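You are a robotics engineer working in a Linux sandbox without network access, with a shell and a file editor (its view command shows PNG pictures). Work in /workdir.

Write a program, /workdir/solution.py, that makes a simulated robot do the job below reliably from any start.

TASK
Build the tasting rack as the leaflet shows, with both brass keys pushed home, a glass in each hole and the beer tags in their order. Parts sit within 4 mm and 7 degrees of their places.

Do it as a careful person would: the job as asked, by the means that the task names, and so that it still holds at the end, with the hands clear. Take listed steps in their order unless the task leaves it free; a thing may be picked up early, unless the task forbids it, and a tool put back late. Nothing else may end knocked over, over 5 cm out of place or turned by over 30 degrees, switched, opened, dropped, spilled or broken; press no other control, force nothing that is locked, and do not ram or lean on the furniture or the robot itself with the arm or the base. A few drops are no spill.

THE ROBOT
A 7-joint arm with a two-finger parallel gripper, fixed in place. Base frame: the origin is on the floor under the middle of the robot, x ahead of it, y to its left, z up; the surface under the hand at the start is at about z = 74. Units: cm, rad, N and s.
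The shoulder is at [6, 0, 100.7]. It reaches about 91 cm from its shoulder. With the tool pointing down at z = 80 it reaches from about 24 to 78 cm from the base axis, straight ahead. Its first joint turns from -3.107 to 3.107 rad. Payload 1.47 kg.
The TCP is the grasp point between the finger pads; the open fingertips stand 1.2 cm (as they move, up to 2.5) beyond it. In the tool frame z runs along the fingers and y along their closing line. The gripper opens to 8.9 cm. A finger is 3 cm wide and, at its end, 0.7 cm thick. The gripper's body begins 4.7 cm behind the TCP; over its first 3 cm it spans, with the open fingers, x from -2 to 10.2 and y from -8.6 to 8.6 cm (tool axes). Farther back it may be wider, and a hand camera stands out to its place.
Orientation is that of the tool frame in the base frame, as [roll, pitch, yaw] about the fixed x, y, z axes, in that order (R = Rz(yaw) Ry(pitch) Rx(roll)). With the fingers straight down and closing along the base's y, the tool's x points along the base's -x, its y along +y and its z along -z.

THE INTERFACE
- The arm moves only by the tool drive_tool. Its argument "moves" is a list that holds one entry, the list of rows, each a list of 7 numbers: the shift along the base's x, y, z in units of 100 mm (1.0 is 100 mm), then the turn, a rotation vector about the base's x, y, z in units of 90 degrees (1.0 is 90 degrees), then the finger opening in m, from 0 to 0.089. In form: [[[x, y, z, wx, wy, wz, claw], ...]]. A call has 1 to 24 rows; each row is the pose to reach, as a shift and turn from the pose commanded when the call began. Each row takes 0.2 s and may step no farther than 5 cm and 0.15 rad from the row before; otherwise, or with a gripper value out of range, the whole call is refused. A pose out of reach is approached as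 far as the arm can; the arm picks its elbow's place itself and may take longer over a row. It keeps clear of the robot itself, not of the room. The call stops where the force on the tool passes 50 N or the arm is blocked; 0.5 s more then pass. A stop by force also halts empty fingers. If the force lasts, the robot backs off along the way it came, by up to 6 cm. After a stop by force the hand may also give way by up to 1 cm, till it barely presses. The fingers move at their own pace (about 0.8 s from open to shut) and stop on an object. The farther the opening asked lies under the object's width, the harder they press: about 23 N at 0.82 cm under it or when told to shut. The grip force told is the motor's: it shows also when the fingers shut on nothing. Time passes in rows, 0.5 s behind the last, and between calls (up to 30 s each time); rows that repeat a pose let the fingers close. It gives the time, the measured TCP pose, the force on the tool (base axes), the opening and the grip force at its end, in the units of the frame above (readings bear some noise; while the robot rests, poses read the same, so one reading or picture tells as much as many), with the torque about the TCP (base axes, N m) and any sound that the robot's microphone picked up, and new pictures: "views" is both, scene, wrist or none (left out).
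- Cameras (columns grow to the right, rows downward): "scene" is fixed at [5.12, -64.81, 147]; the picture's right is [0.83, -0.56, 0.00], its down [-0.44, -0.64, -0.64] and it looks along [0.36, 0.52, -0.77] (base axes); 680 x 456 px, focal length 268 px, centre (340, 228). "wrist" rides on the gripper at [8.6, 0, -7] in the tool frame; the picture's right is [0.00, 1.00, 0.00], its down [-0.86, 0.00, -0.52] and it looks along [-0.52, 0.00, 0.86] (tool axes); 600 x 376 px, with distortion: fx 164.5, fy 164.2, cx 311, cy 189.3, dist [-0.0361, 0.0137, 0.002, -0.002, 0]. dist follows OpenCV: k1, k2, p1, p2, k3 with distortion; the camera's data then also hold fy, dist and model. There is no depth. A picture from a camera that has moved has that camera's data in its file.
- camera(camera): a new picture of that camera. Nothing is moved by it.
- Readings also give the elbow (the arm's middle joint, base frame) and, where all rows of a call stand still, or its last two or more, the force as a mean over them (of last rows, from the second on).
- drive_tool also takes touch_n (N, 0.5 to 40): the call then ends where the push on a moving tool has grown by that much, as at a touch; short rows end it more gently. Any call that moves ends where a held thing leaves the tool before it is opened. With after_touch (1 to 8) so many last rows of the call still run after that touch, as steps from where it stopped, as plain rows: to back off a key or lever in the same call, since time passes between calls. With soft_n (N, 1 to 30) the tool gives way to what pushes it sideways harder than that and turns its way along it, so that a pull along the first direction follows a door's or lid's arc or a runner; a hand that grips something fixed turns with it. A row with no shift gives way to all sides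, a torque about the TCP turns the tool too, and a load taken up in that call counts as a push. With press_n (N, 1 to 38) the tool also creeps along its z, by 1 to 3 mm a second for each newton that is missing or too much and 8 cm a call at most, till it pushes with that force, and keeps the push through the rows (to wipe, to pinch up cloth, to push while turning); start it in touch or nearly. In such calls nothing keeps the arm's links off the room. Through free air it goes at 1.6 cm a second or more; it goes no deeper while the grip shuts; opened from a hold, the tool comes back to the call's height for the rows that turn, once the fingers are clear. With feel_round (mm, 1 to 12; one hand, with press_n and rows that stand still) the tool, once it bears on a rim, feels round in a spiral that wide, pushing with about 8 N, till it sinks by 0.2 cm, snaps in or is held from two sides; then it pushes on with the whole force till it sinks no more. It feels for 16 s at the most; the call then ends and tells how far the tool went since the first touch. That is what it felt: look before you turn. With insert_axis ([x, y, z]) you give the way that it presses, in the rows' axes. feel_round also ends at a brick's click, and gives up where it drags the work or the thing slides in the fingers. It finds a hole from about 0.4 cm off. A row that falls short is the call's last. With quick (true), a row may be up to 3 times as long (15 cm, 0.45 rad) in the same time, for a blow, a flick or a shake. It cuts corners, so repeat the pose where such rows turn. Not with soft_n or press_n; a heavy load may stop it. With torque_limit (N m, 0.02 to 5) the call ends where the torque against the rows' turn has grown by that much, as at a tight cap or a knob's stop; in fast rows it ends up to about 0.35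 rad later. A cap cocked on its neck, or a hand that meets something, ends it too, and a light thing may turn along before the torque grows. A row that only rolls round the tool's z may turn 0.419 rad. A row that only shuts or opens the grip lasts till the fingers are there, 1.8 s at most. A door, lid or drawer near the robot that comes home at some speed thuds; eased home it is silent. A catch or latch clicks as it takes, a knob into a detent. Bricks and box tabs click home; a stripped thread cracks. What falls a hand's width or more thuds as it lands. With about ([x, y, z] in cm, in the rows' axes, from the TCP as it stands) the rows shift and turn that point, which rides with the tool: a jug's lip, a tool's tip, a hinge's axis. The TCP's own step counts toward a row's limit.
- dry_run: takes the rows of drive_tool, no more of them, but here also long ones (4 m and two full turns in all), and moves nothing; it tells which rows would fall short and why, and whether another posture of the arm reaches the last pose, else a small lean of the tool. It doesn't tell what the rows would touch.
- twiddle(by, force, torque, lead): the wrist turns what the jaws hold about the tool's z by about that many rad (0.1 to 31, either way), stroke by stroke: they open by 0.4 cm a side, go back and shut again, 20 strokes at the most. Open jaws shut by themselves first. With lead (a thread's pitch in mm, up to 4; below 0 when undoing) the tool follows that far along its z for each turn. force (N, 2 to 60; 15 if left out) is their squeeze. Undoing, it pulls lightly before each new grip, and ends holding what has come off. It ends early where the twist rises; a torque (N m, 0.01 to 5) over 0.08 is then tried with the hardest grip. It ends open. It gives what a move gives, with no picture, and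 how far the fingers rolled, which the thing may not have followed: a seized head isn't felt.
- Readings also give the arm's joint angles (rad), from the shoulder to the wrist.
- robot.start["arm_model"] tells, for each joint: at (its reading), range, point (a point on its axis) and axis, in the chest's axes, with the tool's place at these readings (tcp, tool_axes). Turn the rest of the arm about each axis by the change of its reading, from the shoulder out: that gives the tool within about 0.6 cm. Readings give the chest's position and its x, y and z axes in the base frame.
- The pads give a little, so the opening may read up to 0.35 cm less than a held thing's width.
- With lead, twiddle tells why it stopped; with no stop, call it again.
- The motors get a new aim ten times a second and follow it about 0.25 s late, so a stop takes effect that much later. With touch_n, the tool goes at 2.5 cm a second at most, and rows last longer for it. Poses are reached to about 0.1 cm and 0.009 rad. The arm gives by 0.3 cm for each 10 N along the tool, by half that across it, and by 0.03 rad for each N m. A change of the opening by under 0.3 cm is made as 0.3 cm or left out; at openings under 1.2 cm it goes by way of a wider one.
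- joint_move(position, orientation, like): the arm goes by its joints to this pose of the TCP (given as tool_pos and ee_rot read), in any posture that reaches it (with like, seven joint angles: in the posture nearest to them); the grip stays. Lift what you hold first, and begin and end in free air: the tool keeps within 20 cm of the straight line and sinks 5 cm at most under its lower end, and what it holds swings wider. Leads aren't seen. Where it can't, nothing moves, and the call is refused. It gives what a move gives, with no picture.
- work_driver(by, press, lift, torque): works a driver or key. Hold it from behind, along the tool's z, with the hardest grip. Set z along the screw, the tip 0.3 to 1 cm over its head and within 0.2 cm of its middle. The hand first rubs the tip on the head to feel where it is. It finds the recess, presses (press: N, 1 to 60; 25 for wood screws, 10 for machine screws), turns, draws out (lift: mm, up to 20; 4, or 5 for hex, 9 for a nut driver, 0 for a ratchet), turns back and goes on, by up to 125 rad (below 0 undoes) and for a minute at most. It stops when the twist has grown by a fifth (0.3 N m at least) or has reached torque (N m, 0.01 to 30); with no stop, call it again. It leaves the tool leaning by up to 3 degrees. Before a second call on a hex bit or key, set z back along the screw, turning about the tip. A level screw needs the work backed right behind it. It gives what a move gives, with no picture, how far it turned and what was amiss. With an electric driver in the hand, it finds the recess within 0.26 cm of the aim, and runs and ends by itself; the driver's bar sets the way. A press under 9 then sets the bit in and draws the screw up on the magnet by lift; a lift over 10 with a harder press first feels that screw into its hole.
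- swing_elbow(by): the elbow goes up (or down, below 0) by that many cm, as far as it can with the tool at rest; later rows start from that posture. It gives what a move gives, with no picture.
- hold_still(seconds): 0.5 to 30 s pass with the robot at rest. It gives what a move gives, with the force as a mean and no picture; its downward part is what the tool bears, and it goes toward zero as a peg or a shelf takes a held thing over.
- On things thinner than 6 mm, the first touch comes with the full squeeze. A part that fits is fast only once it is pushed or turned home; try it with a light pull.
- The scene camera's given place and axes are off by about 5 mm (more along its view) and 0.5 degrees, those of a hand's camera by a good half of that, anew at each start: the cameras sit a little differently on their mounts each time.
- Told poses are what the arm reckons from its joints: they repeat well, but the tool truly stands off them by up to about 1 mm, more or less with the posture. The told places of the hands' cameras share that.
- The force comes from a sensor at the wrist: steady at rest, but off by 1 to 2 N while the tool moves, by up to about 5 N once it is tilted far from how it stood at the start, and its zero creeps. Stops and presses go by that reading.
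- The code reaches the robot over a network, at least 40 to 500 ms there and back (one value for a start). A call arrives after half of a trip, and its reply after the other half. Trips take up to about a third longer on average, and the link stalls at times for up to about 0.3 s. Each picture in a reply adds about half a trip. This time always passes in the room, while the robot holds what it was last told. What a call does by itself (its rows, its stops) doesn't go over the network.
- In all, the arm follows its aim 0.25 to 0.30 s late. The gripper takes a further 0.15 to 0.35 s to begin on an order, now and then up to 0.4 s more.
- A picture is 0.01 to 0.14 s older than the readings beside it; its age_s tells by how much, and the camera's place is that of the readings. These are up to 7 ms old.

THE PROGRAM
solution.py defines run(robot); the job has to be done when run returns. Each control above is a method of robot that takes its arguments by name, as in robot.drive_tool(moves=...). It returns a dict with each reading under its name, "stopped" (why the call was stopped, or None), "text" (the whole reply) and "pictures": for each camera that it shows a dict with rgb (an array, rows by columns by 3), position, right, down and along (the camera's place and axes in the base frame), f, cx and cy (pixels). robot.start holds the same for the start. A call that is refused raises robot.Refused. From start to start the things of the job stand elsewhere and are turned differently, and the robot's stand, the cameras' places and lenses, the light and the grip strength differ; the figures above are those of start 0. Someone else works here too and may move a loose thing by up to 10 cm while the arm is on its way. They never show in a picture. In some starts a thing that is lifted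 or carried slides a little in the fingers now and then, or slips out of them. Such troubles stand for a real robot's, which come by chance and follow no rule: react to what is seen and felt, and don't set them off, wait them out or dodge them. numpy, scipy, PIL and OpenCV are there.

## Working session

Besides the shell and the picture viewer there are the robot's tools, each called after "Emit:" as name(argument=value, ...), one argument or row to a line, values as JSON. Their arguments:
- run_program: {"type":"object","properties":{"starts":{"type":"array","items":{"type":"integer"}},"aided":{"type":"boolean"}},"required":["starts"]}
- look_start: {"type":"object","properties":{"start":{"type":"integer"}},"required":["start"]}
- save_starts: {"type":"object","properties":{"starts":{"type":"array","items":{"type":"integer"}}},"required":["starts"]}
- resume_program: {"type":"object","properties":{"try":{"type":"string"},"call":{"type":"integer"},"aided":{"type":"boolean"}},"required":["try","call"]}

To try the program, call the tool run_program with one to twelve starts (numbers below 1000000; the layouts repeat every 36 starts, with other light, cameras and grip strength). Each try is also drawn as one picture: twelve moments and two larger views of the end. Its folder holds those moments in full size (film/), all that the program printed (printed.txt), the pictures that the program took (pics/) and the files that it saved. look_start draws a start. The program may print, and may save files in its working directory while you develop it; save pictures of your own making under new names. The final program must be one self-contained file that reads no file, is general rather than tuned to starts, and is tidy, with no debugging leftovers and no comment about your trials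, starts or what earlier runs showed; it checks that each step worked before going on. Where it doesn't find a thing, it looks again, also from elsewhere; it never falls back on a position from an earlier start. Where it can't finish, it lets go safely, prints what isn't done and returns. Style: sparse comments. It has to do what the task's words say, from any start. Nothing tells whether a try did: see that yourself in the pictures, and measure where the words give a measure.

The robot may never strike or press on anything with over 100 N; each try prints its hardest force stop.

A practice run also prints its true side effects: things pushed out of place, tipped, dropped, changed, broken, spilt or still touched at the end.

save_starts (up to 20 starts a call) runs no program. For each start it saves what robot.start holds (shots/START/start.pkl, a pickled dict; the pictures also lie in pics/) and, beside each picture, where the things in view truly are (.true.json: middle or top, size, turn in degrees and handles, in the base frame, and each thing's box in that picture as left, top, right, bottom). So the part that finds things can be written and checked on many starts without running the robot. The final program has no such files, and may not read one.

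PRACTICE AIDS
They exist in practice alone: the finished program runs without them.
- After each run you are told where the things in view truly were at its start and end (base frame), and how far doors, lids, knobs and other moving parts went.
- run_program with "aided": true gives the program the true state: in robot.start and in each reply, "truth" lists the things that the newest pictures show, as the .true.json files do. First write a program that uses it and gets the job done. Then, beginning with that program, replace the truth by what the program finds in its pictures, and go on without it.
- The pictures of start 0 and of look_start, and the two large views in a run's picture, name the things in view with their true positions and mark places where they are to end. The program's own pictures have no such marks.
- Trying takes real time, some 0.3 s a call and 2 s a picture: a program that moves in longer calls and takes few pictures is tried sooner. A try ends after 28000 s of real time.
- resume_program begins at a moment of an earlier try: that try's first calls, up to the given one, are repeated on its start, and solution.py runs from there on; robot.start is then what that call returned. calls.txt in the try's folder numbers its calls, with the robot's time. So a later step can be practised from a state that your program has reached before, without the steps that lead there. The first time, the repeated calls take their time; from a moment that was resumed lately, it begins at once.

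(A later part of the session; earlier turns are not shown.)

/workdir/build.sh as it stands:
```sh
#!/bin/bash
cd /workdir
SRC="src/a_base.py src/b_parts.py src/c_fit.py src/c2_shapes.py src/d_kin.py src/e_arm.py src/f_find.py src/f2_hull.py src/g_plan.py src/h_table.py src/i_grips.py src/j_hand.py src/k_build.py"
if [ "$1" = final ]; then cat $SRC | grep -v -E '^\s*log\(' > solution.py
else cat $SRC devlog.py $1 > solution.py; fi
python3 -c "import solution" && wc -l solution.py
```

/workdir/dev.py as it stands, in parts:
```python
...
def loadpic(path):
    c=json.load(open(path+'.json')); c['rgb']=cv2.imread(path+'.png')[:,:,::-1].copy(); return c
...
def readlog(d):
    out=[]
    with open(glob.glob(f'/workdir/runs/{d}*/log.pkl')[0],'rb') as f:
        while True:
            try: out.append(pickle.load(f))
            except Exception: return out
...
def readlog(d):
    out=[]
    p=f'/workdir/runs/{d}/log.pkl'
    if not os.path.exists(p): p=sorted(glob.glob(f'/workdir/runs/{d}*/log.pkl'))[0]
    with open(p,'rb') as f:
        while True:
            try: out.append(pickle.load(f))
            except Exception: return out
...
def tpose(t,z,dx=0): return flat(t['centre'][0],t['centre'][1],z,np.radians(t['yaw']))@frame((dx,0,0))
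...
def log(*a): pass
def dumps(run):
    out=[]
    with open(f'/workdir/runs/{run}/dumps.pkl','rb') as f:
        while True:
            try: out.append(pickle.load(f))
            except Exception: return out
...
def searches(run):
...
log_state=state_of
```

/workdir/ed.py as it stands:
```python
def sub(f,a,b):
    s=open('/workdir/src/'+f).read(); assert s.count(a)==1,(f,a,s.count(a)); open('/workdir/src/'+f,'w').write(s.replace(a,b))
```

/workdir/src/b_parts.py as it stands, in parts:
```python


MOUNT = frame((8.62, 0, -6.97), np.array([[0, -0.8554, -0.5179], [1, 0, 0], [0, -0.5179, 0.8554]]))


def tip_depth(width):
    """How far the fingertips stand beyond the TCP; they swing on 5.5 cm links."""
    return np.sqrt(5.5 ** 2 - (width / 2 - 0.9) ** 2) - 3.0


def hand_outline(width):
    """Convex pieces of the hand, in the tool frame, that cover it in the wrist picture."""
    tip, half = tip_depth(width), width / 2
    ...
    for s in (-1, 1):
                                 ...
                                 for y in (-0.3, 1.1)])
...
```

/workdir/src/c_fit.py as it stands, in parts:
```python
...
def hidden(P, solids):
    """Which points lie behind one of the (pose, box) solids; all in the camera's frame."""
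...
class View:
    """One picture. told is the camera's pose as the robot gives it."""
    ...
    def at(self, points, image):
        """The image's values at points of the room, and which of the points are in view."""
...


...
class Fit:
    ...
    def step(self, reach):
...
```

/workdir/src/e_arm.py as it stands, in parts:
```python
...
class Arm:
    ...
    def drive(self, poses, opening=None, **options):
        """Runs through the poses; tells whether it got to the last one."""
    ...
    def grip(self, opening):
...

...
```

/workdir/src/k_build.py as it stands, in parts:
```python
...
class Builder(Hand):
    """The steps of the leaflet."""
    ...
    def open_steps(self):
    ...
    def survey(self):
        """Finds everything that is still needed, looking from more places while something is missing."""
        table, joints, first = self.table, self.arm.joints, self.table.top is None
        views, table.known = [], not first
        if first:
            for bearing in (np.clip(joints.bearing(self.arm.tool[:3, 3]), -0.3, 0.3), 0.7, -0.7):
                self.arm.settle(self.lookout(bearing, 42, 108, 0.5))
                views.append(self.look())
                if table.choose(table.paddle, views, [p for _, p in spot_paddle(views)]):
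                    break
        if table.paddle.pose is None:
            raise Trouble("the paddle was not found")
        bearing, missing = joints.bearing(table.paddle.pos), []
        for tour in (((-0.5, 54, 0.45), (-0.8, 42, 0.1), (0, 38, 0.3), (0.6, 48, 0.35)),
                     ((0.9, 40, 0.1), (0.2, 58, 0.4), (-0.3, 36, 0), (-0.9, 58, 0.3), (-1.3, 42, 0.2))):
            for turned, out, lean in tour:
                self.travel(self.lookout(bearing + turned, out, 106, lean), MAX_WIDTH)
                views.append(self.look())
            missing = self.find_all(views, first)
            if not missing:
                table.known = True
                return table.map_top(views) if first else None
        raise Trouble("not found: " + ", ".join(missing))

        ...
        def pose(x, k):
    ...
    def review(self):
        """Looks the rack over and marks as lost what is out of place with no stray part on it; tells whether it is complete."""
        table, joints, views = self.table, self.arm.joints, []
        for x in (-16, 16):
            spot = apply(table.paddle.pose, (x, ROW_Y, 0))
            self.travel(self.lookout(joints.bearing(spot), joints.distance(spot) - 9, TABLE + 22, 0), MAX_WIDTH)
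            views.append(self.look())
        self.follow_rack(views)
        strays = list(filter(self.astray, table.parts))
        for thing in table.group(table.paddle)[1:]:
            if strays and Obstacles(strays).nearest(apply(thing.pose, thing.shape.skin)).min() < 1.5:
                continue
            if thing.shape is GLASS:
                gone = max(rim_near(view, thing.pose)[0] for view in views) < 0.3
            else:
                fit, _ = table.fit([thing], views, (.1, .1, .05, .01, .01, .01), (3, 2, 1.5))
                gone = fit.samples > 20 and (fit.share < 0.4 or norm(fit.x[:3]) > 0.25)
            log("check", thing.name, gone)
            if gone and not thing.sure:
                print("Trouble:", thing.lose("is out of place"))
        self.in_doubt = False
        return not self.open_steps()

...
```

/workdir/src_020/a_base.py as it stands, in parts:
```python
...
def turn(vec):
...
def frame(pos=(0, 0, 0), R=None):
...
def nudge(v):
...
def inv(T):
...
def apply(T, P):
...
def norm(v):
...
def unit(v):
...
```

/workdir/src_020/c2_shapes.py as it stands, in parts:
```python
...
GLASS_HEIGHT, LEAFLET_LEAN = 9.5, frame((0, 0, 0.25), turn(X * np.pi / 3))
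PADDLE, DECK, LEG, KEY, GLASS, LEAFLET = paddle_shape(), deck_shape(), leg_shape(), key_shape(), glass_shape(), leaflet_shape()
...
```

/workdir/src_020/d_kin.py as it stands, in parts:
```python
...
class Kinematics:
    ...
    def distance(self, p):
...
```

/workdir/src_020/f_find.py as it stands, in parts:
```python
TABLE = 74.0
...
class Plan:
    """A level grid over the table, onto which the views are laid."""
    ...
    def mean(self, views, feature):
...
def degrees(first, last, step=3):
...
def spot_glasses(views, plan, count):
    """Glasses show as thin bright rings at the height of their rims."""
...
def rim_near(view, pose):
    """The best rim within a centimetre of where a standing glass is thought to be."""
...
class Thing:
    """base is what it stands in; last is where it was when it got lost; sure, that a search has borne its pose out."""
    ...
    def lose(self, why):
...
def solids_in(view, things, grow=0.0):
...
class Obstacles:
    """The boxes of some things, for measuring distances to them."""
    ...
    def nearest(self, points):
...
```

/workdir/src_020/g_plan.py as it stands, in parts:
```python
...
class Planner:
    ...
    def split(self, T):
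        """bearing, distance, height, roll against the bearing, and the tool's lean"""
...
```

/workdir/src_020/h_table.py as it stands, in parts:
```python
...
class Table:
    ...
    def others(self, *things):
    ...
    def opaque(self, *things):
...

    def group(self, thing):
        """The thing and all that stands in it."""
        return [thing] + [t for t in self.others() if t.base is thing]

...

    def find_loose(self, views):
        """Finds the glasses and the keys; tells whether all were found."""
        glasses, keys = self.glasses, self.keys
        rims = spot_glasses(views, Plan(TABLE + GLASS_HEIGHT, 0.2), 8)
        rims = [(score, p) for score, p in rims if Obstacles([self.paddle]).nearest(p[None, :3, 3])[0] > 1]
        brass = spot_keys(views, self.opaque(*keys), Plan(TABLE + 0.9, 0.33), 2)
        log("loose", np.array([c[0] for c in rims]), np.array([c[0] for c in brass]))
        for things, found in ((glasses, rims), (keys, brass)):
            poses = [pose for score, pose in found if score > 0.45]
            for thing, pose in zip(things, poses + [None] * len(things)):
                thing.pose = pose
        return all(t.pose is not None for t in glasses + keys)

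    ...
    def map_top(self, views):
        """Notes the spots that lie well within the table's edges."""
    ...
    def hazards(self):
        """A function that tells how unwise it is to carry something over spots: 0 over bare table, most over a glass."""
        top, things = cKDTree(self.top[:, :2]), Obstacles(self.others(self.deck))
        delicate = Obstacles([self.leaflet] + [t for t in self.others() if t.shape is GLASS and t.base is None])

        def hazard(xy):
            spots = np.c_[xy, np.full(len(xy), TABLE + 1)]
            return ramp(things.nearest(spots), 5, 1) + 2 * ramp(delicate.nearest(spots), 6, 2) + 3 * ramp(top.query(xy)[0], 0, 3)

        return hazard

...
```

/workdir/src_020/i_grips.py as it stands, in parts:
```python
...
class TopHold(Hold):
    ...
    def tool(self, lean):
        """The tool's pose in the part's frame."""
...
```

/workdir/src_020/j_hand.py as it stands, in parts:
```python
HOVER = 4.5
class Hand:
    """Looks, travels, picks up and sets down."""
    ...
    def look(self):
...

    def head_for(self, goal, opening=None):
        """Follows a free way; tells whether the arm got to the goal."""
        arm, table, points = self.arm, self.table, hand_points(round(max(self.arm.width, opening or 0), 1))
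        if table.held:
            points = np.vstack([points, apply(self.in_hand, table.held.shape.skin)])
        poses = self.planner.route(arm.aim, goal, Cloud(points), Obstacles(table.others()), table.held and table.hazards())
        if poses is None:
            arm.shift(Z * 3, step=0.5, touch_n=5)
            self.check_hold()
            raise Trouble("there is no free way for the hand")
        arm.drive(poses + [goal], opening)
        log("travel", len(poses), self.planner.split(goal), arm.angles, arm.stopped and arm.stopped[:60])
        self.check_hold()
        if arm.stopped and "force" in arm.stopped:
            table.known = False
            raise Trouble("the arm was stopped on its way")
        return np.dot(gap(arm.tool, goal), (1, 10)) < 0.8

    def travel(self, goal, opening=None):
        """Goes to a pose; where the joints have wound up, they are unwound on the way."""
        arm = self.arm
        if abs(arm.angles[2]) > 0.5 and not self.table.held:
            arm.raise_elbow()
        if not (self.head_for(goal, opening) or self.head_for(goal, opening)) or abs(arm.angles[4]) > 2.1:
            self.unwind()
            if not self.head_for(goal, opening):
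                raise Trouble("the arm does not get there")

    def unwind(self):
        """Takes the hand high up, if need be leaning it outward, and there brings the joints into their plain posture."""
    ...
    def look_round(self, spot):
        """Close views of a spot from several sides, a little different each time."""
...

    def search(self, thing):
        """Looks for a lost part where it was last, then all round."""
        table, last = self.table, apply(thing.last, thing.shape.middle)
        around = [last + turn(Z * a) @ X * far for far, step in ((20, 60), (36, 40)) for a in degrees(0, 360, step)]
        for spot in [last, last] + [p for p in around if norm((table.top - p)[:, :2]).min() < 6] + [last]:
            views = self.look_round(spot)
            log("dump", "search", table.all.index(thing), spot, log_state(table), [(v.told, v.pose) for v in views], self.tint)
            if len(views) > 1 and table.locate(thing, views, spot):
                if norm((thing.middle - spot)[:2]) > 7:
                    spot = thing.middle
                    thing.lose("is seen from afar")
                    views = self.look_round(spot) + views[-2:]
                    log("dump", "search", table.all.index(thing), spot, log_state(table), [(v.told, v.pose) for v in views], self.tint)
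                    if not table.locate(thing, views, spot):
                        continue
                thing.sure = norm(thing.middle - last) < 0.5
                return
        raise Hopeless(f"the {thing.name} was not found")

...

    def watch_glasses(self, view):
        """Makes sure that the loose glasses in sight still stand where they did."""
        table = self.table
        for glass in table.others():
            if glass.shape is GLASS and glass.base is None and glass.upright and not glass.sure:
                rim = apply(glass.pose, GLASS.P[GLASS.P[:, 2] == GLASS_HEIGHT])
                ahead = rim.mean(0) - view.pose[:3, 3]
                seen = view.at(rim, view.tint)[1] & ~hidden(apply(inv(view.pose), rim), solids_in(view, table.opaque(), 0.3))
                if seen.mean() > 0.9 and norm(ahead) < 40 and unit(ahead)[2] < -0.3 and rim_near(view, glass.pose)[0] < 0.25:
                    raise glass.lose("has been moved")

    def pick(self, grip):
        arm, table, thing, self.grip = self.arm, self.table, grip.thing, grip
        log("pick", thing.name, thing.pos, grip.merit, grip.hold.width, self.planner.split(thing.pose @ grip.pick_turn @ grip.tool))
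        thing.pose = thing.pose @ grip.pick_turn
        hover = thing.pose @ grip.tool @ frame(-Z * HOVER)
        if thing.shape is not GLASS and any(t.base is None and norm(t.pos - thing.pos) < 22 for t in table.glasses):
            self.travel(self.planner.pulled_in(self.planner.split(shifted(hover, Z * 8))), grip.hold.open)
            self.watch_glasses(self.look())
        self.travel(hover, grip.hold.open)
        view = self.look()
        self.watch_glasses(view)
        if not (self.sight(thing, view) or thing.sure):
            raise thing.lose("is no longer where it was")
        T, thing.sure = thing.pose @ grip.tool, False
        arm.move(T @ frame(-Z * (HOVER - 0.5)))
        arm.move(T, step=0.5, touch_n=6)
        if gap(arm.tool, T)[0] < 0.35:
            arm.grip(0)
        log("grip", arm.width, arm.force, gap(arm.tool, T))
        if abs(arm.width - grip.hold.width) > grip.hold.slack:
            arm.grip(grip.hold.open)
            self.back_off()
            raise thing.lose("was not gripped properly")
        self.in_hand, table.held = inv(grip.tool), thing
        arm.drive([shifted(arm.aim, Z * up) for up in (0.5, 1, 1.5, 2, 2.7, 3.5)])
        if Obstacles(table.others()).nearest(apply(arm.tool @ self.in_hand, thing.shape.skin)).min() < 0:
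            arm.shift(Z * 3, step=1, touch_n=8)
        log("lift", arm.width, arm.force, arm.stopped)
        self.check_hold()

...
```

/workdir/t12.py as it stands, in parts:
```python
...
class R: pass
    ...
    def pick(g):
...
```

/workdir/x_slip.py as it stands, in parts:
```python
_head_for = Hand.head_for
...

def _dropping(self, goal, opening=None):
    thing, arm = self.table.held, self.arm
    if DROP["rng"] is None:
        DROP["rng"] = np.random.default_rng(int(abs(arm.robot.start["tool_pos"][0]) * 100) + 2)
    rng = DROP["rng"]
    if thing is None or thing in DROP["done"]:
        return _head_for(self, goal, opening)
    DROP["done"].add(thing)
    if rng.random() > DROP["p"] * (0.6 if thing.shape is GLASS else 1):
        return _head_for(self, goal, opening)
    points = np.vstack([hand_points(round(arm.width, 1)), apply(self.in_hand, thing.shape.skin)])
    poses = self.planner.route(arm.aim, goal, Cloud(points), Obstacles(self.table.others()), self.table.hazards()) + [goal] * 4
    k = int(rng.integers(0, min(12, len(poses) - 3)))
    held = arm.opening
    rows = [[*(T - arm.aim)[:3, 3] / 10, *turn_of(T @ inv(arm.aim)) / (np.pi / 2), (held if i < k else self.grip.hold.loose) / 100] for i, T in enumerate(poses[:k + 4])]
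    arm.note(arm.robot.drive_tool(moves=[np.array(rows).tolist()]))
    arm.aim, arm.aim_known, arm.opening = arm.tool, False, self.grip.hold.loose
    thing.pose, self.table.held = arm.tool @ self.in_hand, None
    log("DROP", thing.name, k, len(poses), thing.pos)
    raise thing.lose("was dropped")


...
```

```bash
cd /workdir; cat > q33.py <<'E'
exec(open('/workdir/dev.py').read())
import re,time
from multiprocessing import Pool
def mount_of(run):
    l=[x for x in open(f'runs/{run}/notes.txt') if ' calibrate ' in x][-1]
    return nudge(np.array(re.search(r'\[(.*?)\]',l).group(1).split(),float)[:6])
def work(run):
    L=readlog(run); M=mount_of(run); out=[]; G=[]; w=8.9
    for n,name,kw,o,dt in L:
        w=o.get('gripper_width',w)
        if 'wrist' not in (o.get('pictures') or {}) or n<25: 
            G+= [t for t in o.get('truth',[]) if t['name']=='flight glass']; continue
        v=View(o['pictures']['wrist'],w); v.pose=v.told@M; spot=(v.told@inv(MOUNT))[:3,3]
        now=[t for t in o.get('truth',[]) if t['name']=='flight glass']
        rims=spot_glasses([v],Plan(TABLE+GLASS_HEIGHT,0.15,spot-17,spot+17),5)
        stand=[np.array(t['centre']) for t in now if t['centre'][2]<79 and t['tilt']<3]
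        for s,p in rims:
            if not any(norm(c[:2]-p[:2,3])<1 for c in stand): out.append(('F',s,run,n,round(spot[2]),w,p[:2,3].round(1)))
        for c in stand:
            if norm((c-spot)[:2])<13 and spot[2]<90:
                out.append(('T',max([s for s,p in rims if norm(c[:2]-p[:2,3])<1],default=0),run,n,round(spot[2]),w,apply(inv(v.told@inv(MOUNT)),c).round(0)))
    return out
runs=[d[5:] for r in sys.argv[1:] for d in sorted(glob.glob(f'runs/{r}*'))]
with Pool(8) as p: R=sum(p.map(work,runs),[])
F=sorted([r for r in R if r[0]=='F'],key=lambda r:-r[1]); print(len(F)); [print(r) for r in F[:14]]
T=[r for r in R if r[0]=='T']; print(len(T),np.histogram([r[1] for r in T],[0,.2,.3,.4,.5,.6,.7,1])[0])
for r in [r for r in T if r[4]<85][:40]: print(r[1:])
base='runs/021_start83/pics/082_wrist'; v=View(loadpic(base),3.4); v.pose=v.told@mount_of('022_start83'); spot=(v.told@inv(MOUNT))[:3,3]
t=time.time(); print(spot,[(s,p[:2,3]) for s,p in spot_glasses([v],Plan(TABLE+GLASS_HEIGHT,0.15,spot-17,spot+17),5)],time.time()-t)
E
nproc; OMP_NUM_THREADS=1 python3 q33.py 020 022 017
```

```text
2
6803
('F', np.float32(0.8740904), '022_start77', 310, 93, 5.05, array([41.7, 43.5]))
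('F', np.float32(0.8727868), '017_start29', 354, 96, 8.88, array([45.5, -7.5]))
('F', np.float32(0.8726342), '017_start29', 316, 93, 5.03, array([45. , -1.1]))
('F', np.float32(0.8703671), '017_start14', 245, 93, 5.14, array([52.2, -9.9]))
('F', np.float32(0.86922455), '020_start64', 313, 93, 5.0, array([45.1, 41.9]))
('F', np.float32(0.86789054), '017_start28', 240, 93, 4.99, array([40.5, 46.1]))
('F', np.float32(0.8641835), '017_start27', 304, 93, 4.99, array([41.9, 42.1]))
('F', np.float32(0.8629796), '020_start63', 350, 93, 4.99, array([46.5, 37.6]))
('F', np.float32(0.8629681), '017_start14', 225, 93, 5.11, array([52.3, -3.7]))
('F', np.float32(0.8621469), '020_start64', 298, 93, 5.0, array([40.4, 46.5]))
('F', np.float32(0.8590977), '017_start20', 267, 96, 8.88, array([ 49.4, -14.5]))
('F', np.float32(0.8582106), '017_start14', 273, 96, 8.88, array([ 53. , -10.3]))
('F', np.float32(0.8577052), '017_start29', 330, 93, 5.14, array([44.9, -7.2]))
('F', np.float32(0.8574867), '020_start45', 242, 93, 5.0, array([47.6, 40.6]))
374 [124   1   2   2   2  17 226]
(0, '020_start36', 88, 81, 3.4, array([ 6., 10.,  3.]))
(0, '020_start52', 66, 81, 3.45, array([-10.,  -3.,   3.]))
(0, '020_start63', 101, 81, 3.41, array([-10.,  -0.,   1.]))
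(0, '020_start64', 95, 81, 3.4, array([-12.,   0.,   3.]))
(0, '020_start64', 124, 81, 3.99, array([-12.,  -1.,   1.]))
(0, '020_start64', 140, 79, 3.53, array([-4., 11., -5.]))
(0, '020_start64', 213, 83, 0.67, array([-5., -9.,  4.]))
(0, '020_start64', 227, 84, 4.6, array([-9., -1.,  5.]))
(np.float32(0.8020956), '020_start64', 241, 83, 0.67, array([ 7., -9.,  4.]))
(0, '020_start65', 63, 81, 3.43, array([ -4., -11.,   2.]))
(0, '020_start65', 87, 81, 3.41, array([-6.,  1.,  5.]))
(0, '020_start65', 179, 83, 0.68, array([ -5., -10.,   4.]))
(0, '020_start66', 89, 82, 3.81, array([-9., -1.,  3.]))
(0, '020_start67', 47, 81, 8.04, array([ 7., 11.,  2.]))
(0, '020_start67', 66, 82, 3.75, array([-8.,  4.,  2.]))
(np.float32(0.6873027), '020_start67', 66, 82, 3.75, array([7., 2., 4.]))
(np.float32(0.69269186), '020_start67', 107, 82, 3.81, array([ 4., 10.,  3.]))
(0, '020_start68', 62, 81, 3.45, array([-12.,  -2.,   3.]))
(np.float32(0.55564654), '020_start68', 62, 81, 3.45, array([  4., -11.,   3.]))
(0, '020_start69', 82, 82, 3.8, array([-11.,   6.,   0.]))
(np.float32(0.6941698), '020_start69', 82, 82, 3.8, array([  2., -11.,   4.]))
(0, '020_start69', 106, 81, 5.61, array([-7., -4.,  3.]))
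(0, '020_start71', 67, 81, 3.35, array([  4., -12.,   3.]))
(0, '020_start71', 91, 81, 3.41, array([-8.,  5.,  3.]))
(np.float32(0.22307312), '020_start71', 91, 81, 3.41, array([ 9., -6.,  3.]))
(0, '022_start74', 70, 82, 3.74, array([-7., -7.,  3.]))
(0, '022_start74', 70, 82, 3.74, array([-7.,  3.,  3.]))
(0, '022_start74', 70, 82, 3.74, array([10., -8.,  3.]))
(0, '022_start74', 108, 81, 3.38, array([-10.,   7.,  -2.]))
(0, '022_start76', 64, 81, 3.36, array([10., -3.,  4.]))
(np.float32(0.79065186), '022_start77', 87, 82, 3.83, array([ 1., 10.,  3.]))
(0, '022_start77', 87, 82, 3.83, array([-6.,  8.,  3.]))
(0, '022_start83', 66, 81, 3.45, array([-8.,  5.,  3.]))
(np.float32(0.8024214), '022_start83', 90, 81, 3.39, array([3., 9., 3.]))
(0, '022_start83', 90, 81, 3.39, array([11.,  5.,  4.]))
(np.float32(0.86406314), '022_start83', 90, 81, 3.39, array([ 8., -4.,  4.]))
(0, '017_start14', 74, 81, 3.44, array([-7.,  5.,  3.]))
(0, '017_start14', 74, 81, 3.44, array([ 7., 11.,  3.]))
(0, '017_start14', 319, 84, 5.99, array([1., 0., 6.]))
(0, '017_start17', 73, 82, 3.93, array([-7., -8.,  3.]))
[ 33.249 -25.727  81.324] [(np.float32(0.7925574), array([ 39.199, -20.977])), (np.float32(0.2972483), array([ 32.599, -16.177])), (np.float32(0.24584788), array([ 34.399, -20.677])), (np.float32(0.21601103), array([ 43.399, -19.177]))] 0.07472443580627441
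```

```bash
cd /workdir; python3 - <<'E'
s=open('q33.py').read()
s=s.replace("L=readlog(run); M=mount_of(run); out=[]; G=[]; w=8.9","""L=readlog(run); M=mount_of(run); out=[]; G=[]; w=8.9
    use=set(); cur=False
    for l in open(f'runs/{run}/notes.txt'):
        a=l.split()
        if len(a)<2: continue
        if a[1]=='pick': cur=True
        elif a[1] in('grip','TROUBLE'): cur=False
        elif a[1]=='travel' and cur: use.add(int(a[0])+1)
    pad=next(t for _,_,_,o,_ in L for t in o.get('truth',[]) if t['name']=='flight paddle'); PO=Obstacles([Thing('',PADDLE,tpose(pad,76.1,-3.3))])""")
s=s.replace("or n<25: ","or n not in use: ")
s=s.replace("if not any(norm(c[:2]-p[:2,3])<1 for c in stand):","if not any(norm(c[:2]-p[:2,3])<1 for c in stand) and PO.nearest(p[None,:3,3])[0]>1:")
s=s.replace("for r in [r for r in T if r[4]<85][:40]: print(r[1:])","").replace("Pool(8)","Pool(2)")
open('q33.py','w').write(s)
E
OMP_NUM_THREADS=1 python3 q33.py 020 022 017
```

```text
1646
('F', np.float32(0.77759135), '017_start19', 47, 89, 8.03, array([24.3,  6.5]))
('F', np.float32(0.6201786), '020_start69', 201, 83, 2.73, array([25. , 13.4]))
('F', np.float32(0.60289735), '017_start17', 70, 90, 3.93, array([ 19.4, -43.2]))
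('F', np.float32(0.6000527), '020_start69', 173, 83, 2.69, array([22.6, 13.6]))
('F', np.float32(0.5684175), '017_start20', 99, 89, 3.49, array([19.1, -9.9]))
('F', np.float32(0.56679296), '020_start63', 344, 88, 7.2, array([21. ,  8.1]))
('F', np.float32(0.55374694), '017_start19', 166, 83, 2.73, array([ 9.2, 27.6]))
('F', np.float32(0.5527502), '017_start27', 312, 88, 7.19, array([21.2,  8.2]))
('F', np.float32(0.5481754), '022_start77', 232, 88, 7.21, array([64.3, 48.5]))
('F', np.float32(0.5400599), '022_start76', 119, 83, 2.65, array([28.8, 53.6]))
('F', np.float32(0.52220786), '020_start67', 281, 88, 7.17, array([21.1, -6.7]))
('F', np.float32(0.5126665), '022_start77', 289, 88, 7.21, array([48.8,  6.9]))
('F', np.float32(0.50818485), '017_start20', 45, 81, 7.96, array([32.6, -4. ]))
('F', np.float32(0.5048617), '022_start77', 85, 90, 3.83, array([49.4, 21.5]))
301 [ 94   1   0   2   2  11 191]
[ 33.249 -25.727  81.324] [(np.float32(0.7925574), array([ 39.199, -20.977])), (np.float32(0.2972483), array([ 32.599, -16.177])), (np.float32(0.24584788), array([ 34.399, -20.677])), (np.float32(0.21601103), array([ 43.399, -19.177]))] 0.0928647518157959
```

```bash
cd /workdir; python3 - <<'E'
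exec(open('/workdir/ed.py').read())
sub('h_table.py','''    def group(self, thing):
''','''    def loose(self):
        return [t for t in self.others() if t in self.parts and t.base is None]

    def group(self, thing):
''')
sub('h_table.py','''    def find_loose(self, views):
        """Finds the glasses and the keys; tells whether all were found."""
        glasses, keys = self.glasses, self.keys
        rims = spot_glasses(views, Plan(TABLE + GLASS_HEIGHT, 0.2), 8)
        rims = [(score, p) for score, p in rims if Obstacles([self.paddle]).nearest(p[None, :3, 3])[0] > 1]
''','''    def rims(self, views, plan):
        """Scores and poses of what looks like glasses standing on the table."""
        return [(score, p) for score, p in spot_glasses(views, plan, 8) if Obstacles([self.paddle]).nearest(p[None, :3, 3])[0] > 1]

    def shows_rim(self, view, glass):
        rim = apply(glass.pose, GLASS.P[GLASS.P[:, 2] == GLASS_HEIGHT])
        ahead = rim.mean(0) - view.pose[:3, 3]
        seen = view.at(rim, view.tint)[1] & ~hidden(apply(inv(view.pose), rim), solids_in(view, self.opaque(), 0.3))
        return seen.mean() > 0.9 and norm(ahead) < 40 and unit(ahead)[2] < -0.3

    def missing(self, thing, views):
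        """Whether the views show that a part is not where it is thought to be."""
        if thing.sure:
            return False
        if thing.shape is GLASS and thing.upright:
            return max((rim_near(v, thing.pose)[0] for v in views if thing.base or self.shows_rim(v, thing)), default=1) < 0.3
        fit, _ = self.fit([thing], views, (.1, .1, .05, .01, .01, .01), (3, 2, 1.5))
        return fit.samples > 20 and (fit.share < 0.4 or norm(fit.x[:3]) > 0.25)

    def find_loose(self, views):
        """Finds the glasses and the keys; tells whether all were found."""
        glasses, keys, rims = self.glasses, self.keys, self.rims(views, Plan(TABLE + GLASS_HEIGHT, 0.2))
''')
sub('h_table.py','[self.leaflet] + [t for t in self.others() if t.shape is GLASS and t.base is None])','[self.leaflet] + [t for t in self.loose() if t.shape is GLASS])')

sub('j_hand.py','def head_for(self, goal, opening=None):','def head_for(self, goal, opening=None, **options):')
sub('j_hand.py','arm.drive(poses + [goal], opening)\n','arm.drive(poses + [goal], opening, **options)\n')
sub('j_hand.py','def travel(self, goal, opening=None):','def travel(self, goal, opening=None, **options):')
sub('j_hand.py','''        if not (self.head_for(goal, opening) or self.head_for(goal, opening)) or abs(arm.angles[4]) > 2.1:
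            self.unwind()
            if not self.head_for(goal, opening):
''','''        if not any(self.head_for(goal, opening, **options) for _ in range(2)) or abs(arm.angles[4]) > 2.1:
            self.unwind()
            if not self.head_for(goal, opening, **options):
''')
sub('j_hand.py','''    def search(self, thing):
''','''    def recheck(self, views, spot):
        """Marks as lost the loose parts round a spot that are no longer there."""
        for thing in self.table.loose():
            if norm((thing.pos - spot)[:2]) < 22 and self.table.missing(thing, views):
                log("RECHECK", thing.name, thing.pos)
                print("Trouble:", thing.lose("has been moved"))

    def search(self, thing):
''')
sub('j_hand.py','''            log("dump", "search", table.all.index(thing), spot, log_state(table), [(v.told, v.pose) for v in views], self.tint)
            if len(views) > 1 and''','''            log("dump", "search", table.all.index(thing), spot, log_state(table), [(v.told, v.pose) for v in views], self.tint)
            self.recheck(views, spot)
            if len(views) > 1 and''')
s=open('src/j_hand.py').read()
a=s.index('    def watch_glasses'); b=s.index('    def pick(self')
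s=s[:a]+'''    def watch_glasses(self, view):
        """Makes sure that no glass has left its spot, or has turned up near the hand."""
        table, spot = self.table, self.arm.tool[:3, 3]
        glasses = [t for t in table.loose() if t.shape is GLASS and t.upright]
        rims = [p[:3, 3] for score, p in table.rims([view], Plan(TABLE + GLASS_HEIGHT, 0.15, spot - 17, spot + 17)) if score > 0.55]
        strange = [p for p in rims if all(norm(p - t.pos) > 1 for t in glasses)]
        for glass in glasses:
            suspect = any(norm(p - glass.pos) < 12 for p in strange) and not (glass.sure or table.shows_rim(view, glass))
            if suspect or table.missing(glass, [view]):
                log("WATCH", suspect, strange)
                raise glass.lose("has been moved")

'''+s[b:]
open('src/j_hand.py','w').write(s)
sub('j_hand.py','''        hover = thing.pose @ grip.tool @ frame(-Z * HOVER)
''','''        hover, care = thing.pose @ grip.tool @ frame(-Z * HOVER), {}
''')
sub('j_hand.py','''            self.watch_glasses(self.look())
        self.travel(hover, grip.hold.open)
''','''            self.watch_glasses(self.look())
            care = {"touch_n": 6}
        self.travel(hover, grip.hold.open, **care)
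''')

sub('k_build.py','''        views, table.known = [], not first
''','''        views, table.known, spot = [], not first, self.arm.tool[:3, 3]
''')
sub('k_build.py','''                return table.map_top(views) if first else None
''','''                return table.map_top(views) if first else self.recheck(self.look_round(spot), spot)
''')
s=open('src/k_build.py').read()
a=s.index('            if strays and Obstacles(strays)'); b=s.index('                print("Trouble:", thing.lose("is out of place"))')
s=s[:a]+'''            covered = strays and Obstacles(strays).nearest(apply(thing.pose, thing.shape.skin)).min() < 1.5
            if not covered and table.missing(thing, views):
                log("OUT", thing.name)
'''+s[b:]
open('src/k_build.py','w').write(s)
x=open('x_slip.py').read().replace("def _dropping(self, goal, opening=None):","def _dropping(self, goal, opening=None, **options):").replace("_head_for(self, goal, opening)","_head_for(self, goal, opening, **options)")
open('x_slip.py','w').write(x)
E
grep -n "head_for" x_*.py t12.py q26.py | cut -c1-140
cat > q34.py <<'E'
exec(open('/workdir/dev.py').read())
for r in sys.argv[1:]:
  for d in sorted(glob.glob(f'runs/{r}*')):
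    run=d[5:]
    if not os.path.exists(d+'/dumps.pkl'): continue
    for n,table,thing,V,spot,tr in searches(run):
        out=[]
        for t in table.loose():
            if norm((t.pos-spot)[:2])<22:
                if t.shape is GLASS and t.upright: out.append('g%s'%('!' if table.missing(t,V) else ''))
                else:
                    fit,_=table.fit([t],V,(.1,.1,.05,.01,.01,.01),(3,2,1.5)); out.append('%s(%.2f,%.2f)%s'%(t.name[:3],fit.share,norm(fit.x[:3]),'!' if table.missing(t,V) else ''))
        if out: print(run,n,thing.name,*out)
E
OMP_NUM_THREADS=1 python3 q34.py 017 020 022 019 2>&1 | cut -c1-120 | tail -70
```

```text
x_both.py:3:_head_for = Hand.head_for
x_both.py:13:        return _head_for(self, goal, opening)
x_both.py:16:        return _head_for(self, goal, opening)
x_both.py:29:Hand.head_for = _dropping
x_slip.py:3:_head_for = Hand.head_for
x_slip.py:13:        return _head_for(self, goal, opening, **options)
x_slip.py:16:        return _head_for(self, goal, opening, **options)
x_slip.py:29:Hand.head_for = _dropping
020_start69 97 key g g
022_start77 271 glass g g
022_start77 282 glass g g
019_start41 85 leg dec(0.97,0.03)
019_start41 96 leg dec(0.99,0.03)
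019_start41 132 leg dec(0.96,0.04)
019_start41 143 leg dec(1.00,0.02)
019_start41 155 leg key(0.94,0.09)
019_start54 126 key g
019_start54 137 key g g g g
019_start54 159 key g
019_start54 170 key g
019_start54 182 key g g g g g
019_start54 200 key g
019_start54 211 key g
019_start54 222 key g g g g g
019_start54 240 key g
019_start54 251 key g g g g
019_start54 460 pale ale tag g
019_start54 599 glass g g g!
019_start54 610 glass g!
019_start54 628 glass g!
019_start54 674 glass g
019_start54 685 glass g
019_start54 719 glass g g
019_start55 231 key g g
019_start55 315 pale ale tag g g
019_start55 340 pale ale tag g
019_start55 422 stout tag g
019_start55 474 glass g
019_start56 47 leg dec(0.99,0.04) key(0.94,0.04)
019_start56 59 leg dec(0.98,0.03)
019_start56 81 leg dec(0.99,0.04)
019_start56 99 leg dec(0.97,0.02)
019_start56 169 key g g g
019_start56 180 key g g g
019_start56 227 key g
019_start56 238 key g g
019_start56 259 key g
019_start56 552 glass g g
019_start56 564 glass g
019_start56 582 glass g
019_start56 612 glass g
019_start56 644 glass g
019_start57 249 key g g g
019_start57 271 key g g
019_start57 282 key g g g
019_start57 744 glass g g g g
019_start57 756 glass g g
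019_start57 823 glass g
019_start58 231 key g
019_start58 266 key g
019_start58 772 glass g
019_start58 783 glass g
019_start58 828 glass g
019_start58 845 pilsner tag gla(0.70,0.04) g
019_start58 857 pilsner tag gla(0.71,0.01) g
019_start58 879 pilsner tag gla(0.79,0.02)
019_start58 891 pilsner tag gla(0.50,0.04)
019_start58 902 pilsner tag gla(0.67,0.10) g g
019_start58 913 pilsner tag gla(0.67,0.03) g g g
019_start58 925 pilsner tag gla(0.73,0.04)
019_start58 976 pilsner tag g g g
019_start58 987 pilsner tag g g
019_start58 1022 pilsner tag gla(0.67,0.05) g
019_start61 41 leg dec(0.95,0.03)
019_start62 127 leg dec(0.99,0.02)
019_start62 270 leg dec(1.00,0.05)
019_start62 281 leg dec(1.00,0.02)
019_start62 327 leg dec(0.99,0.04) g
```

```bash
cd /workdir; cat > x_moved.py <<'E'


_fill, _watch = Builder.fill, Hand.watch_glasses
MOVED = {"done": False, "skip": 0}


def _filling(self, step):
    table = self.table
    if step.name == "key" and not MOVED["done"]:
        MOVED["done"] = True
        key = max(table.keys, key=lambda t: self.arm.joints.distance(t.pos))
        glass = min(table.glasses, key=lambda t: norm(t.pos - key.pos))
        things = Obstacles(table.others(glass))
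        spots = [glass.pos + turn(Z * a) @ X * 9.8 for a in degrees(0, 360, 10)]
        spots = [p for p in spots if things.nearest(np.array([p + Z, p + 5 * Z])).min() > 3.2 and norm(table.top - p).min() < 3]
        spot = max(spots, key=lambda p: norm(p - key.pos))
        log("FAKE", key.pos, glass.pos, spot)
        glass.pose = frame(spot)
        MOVED["skip"] = int(abs(self.arm.robot.start["tool_pos"][0]) * 100) % 4 > 0
    return _fill(self, step)


def _watching(self, view):
    if MOVED["skip"]:
        MOVED["skip"] = 0
        return log("SKIPPED")
    return _watch(self, view)


Builder.fill, Hand.watch_glasses = _filling, _watching
_act = Builder.act
Builder.act = lambda self: len(self.open_steps()) <= 10 and not any(t.pose is None for t in self.table.parts) or _act(self)
E
./build.sh x_moved.py
```

```text
2046 solution.py
```

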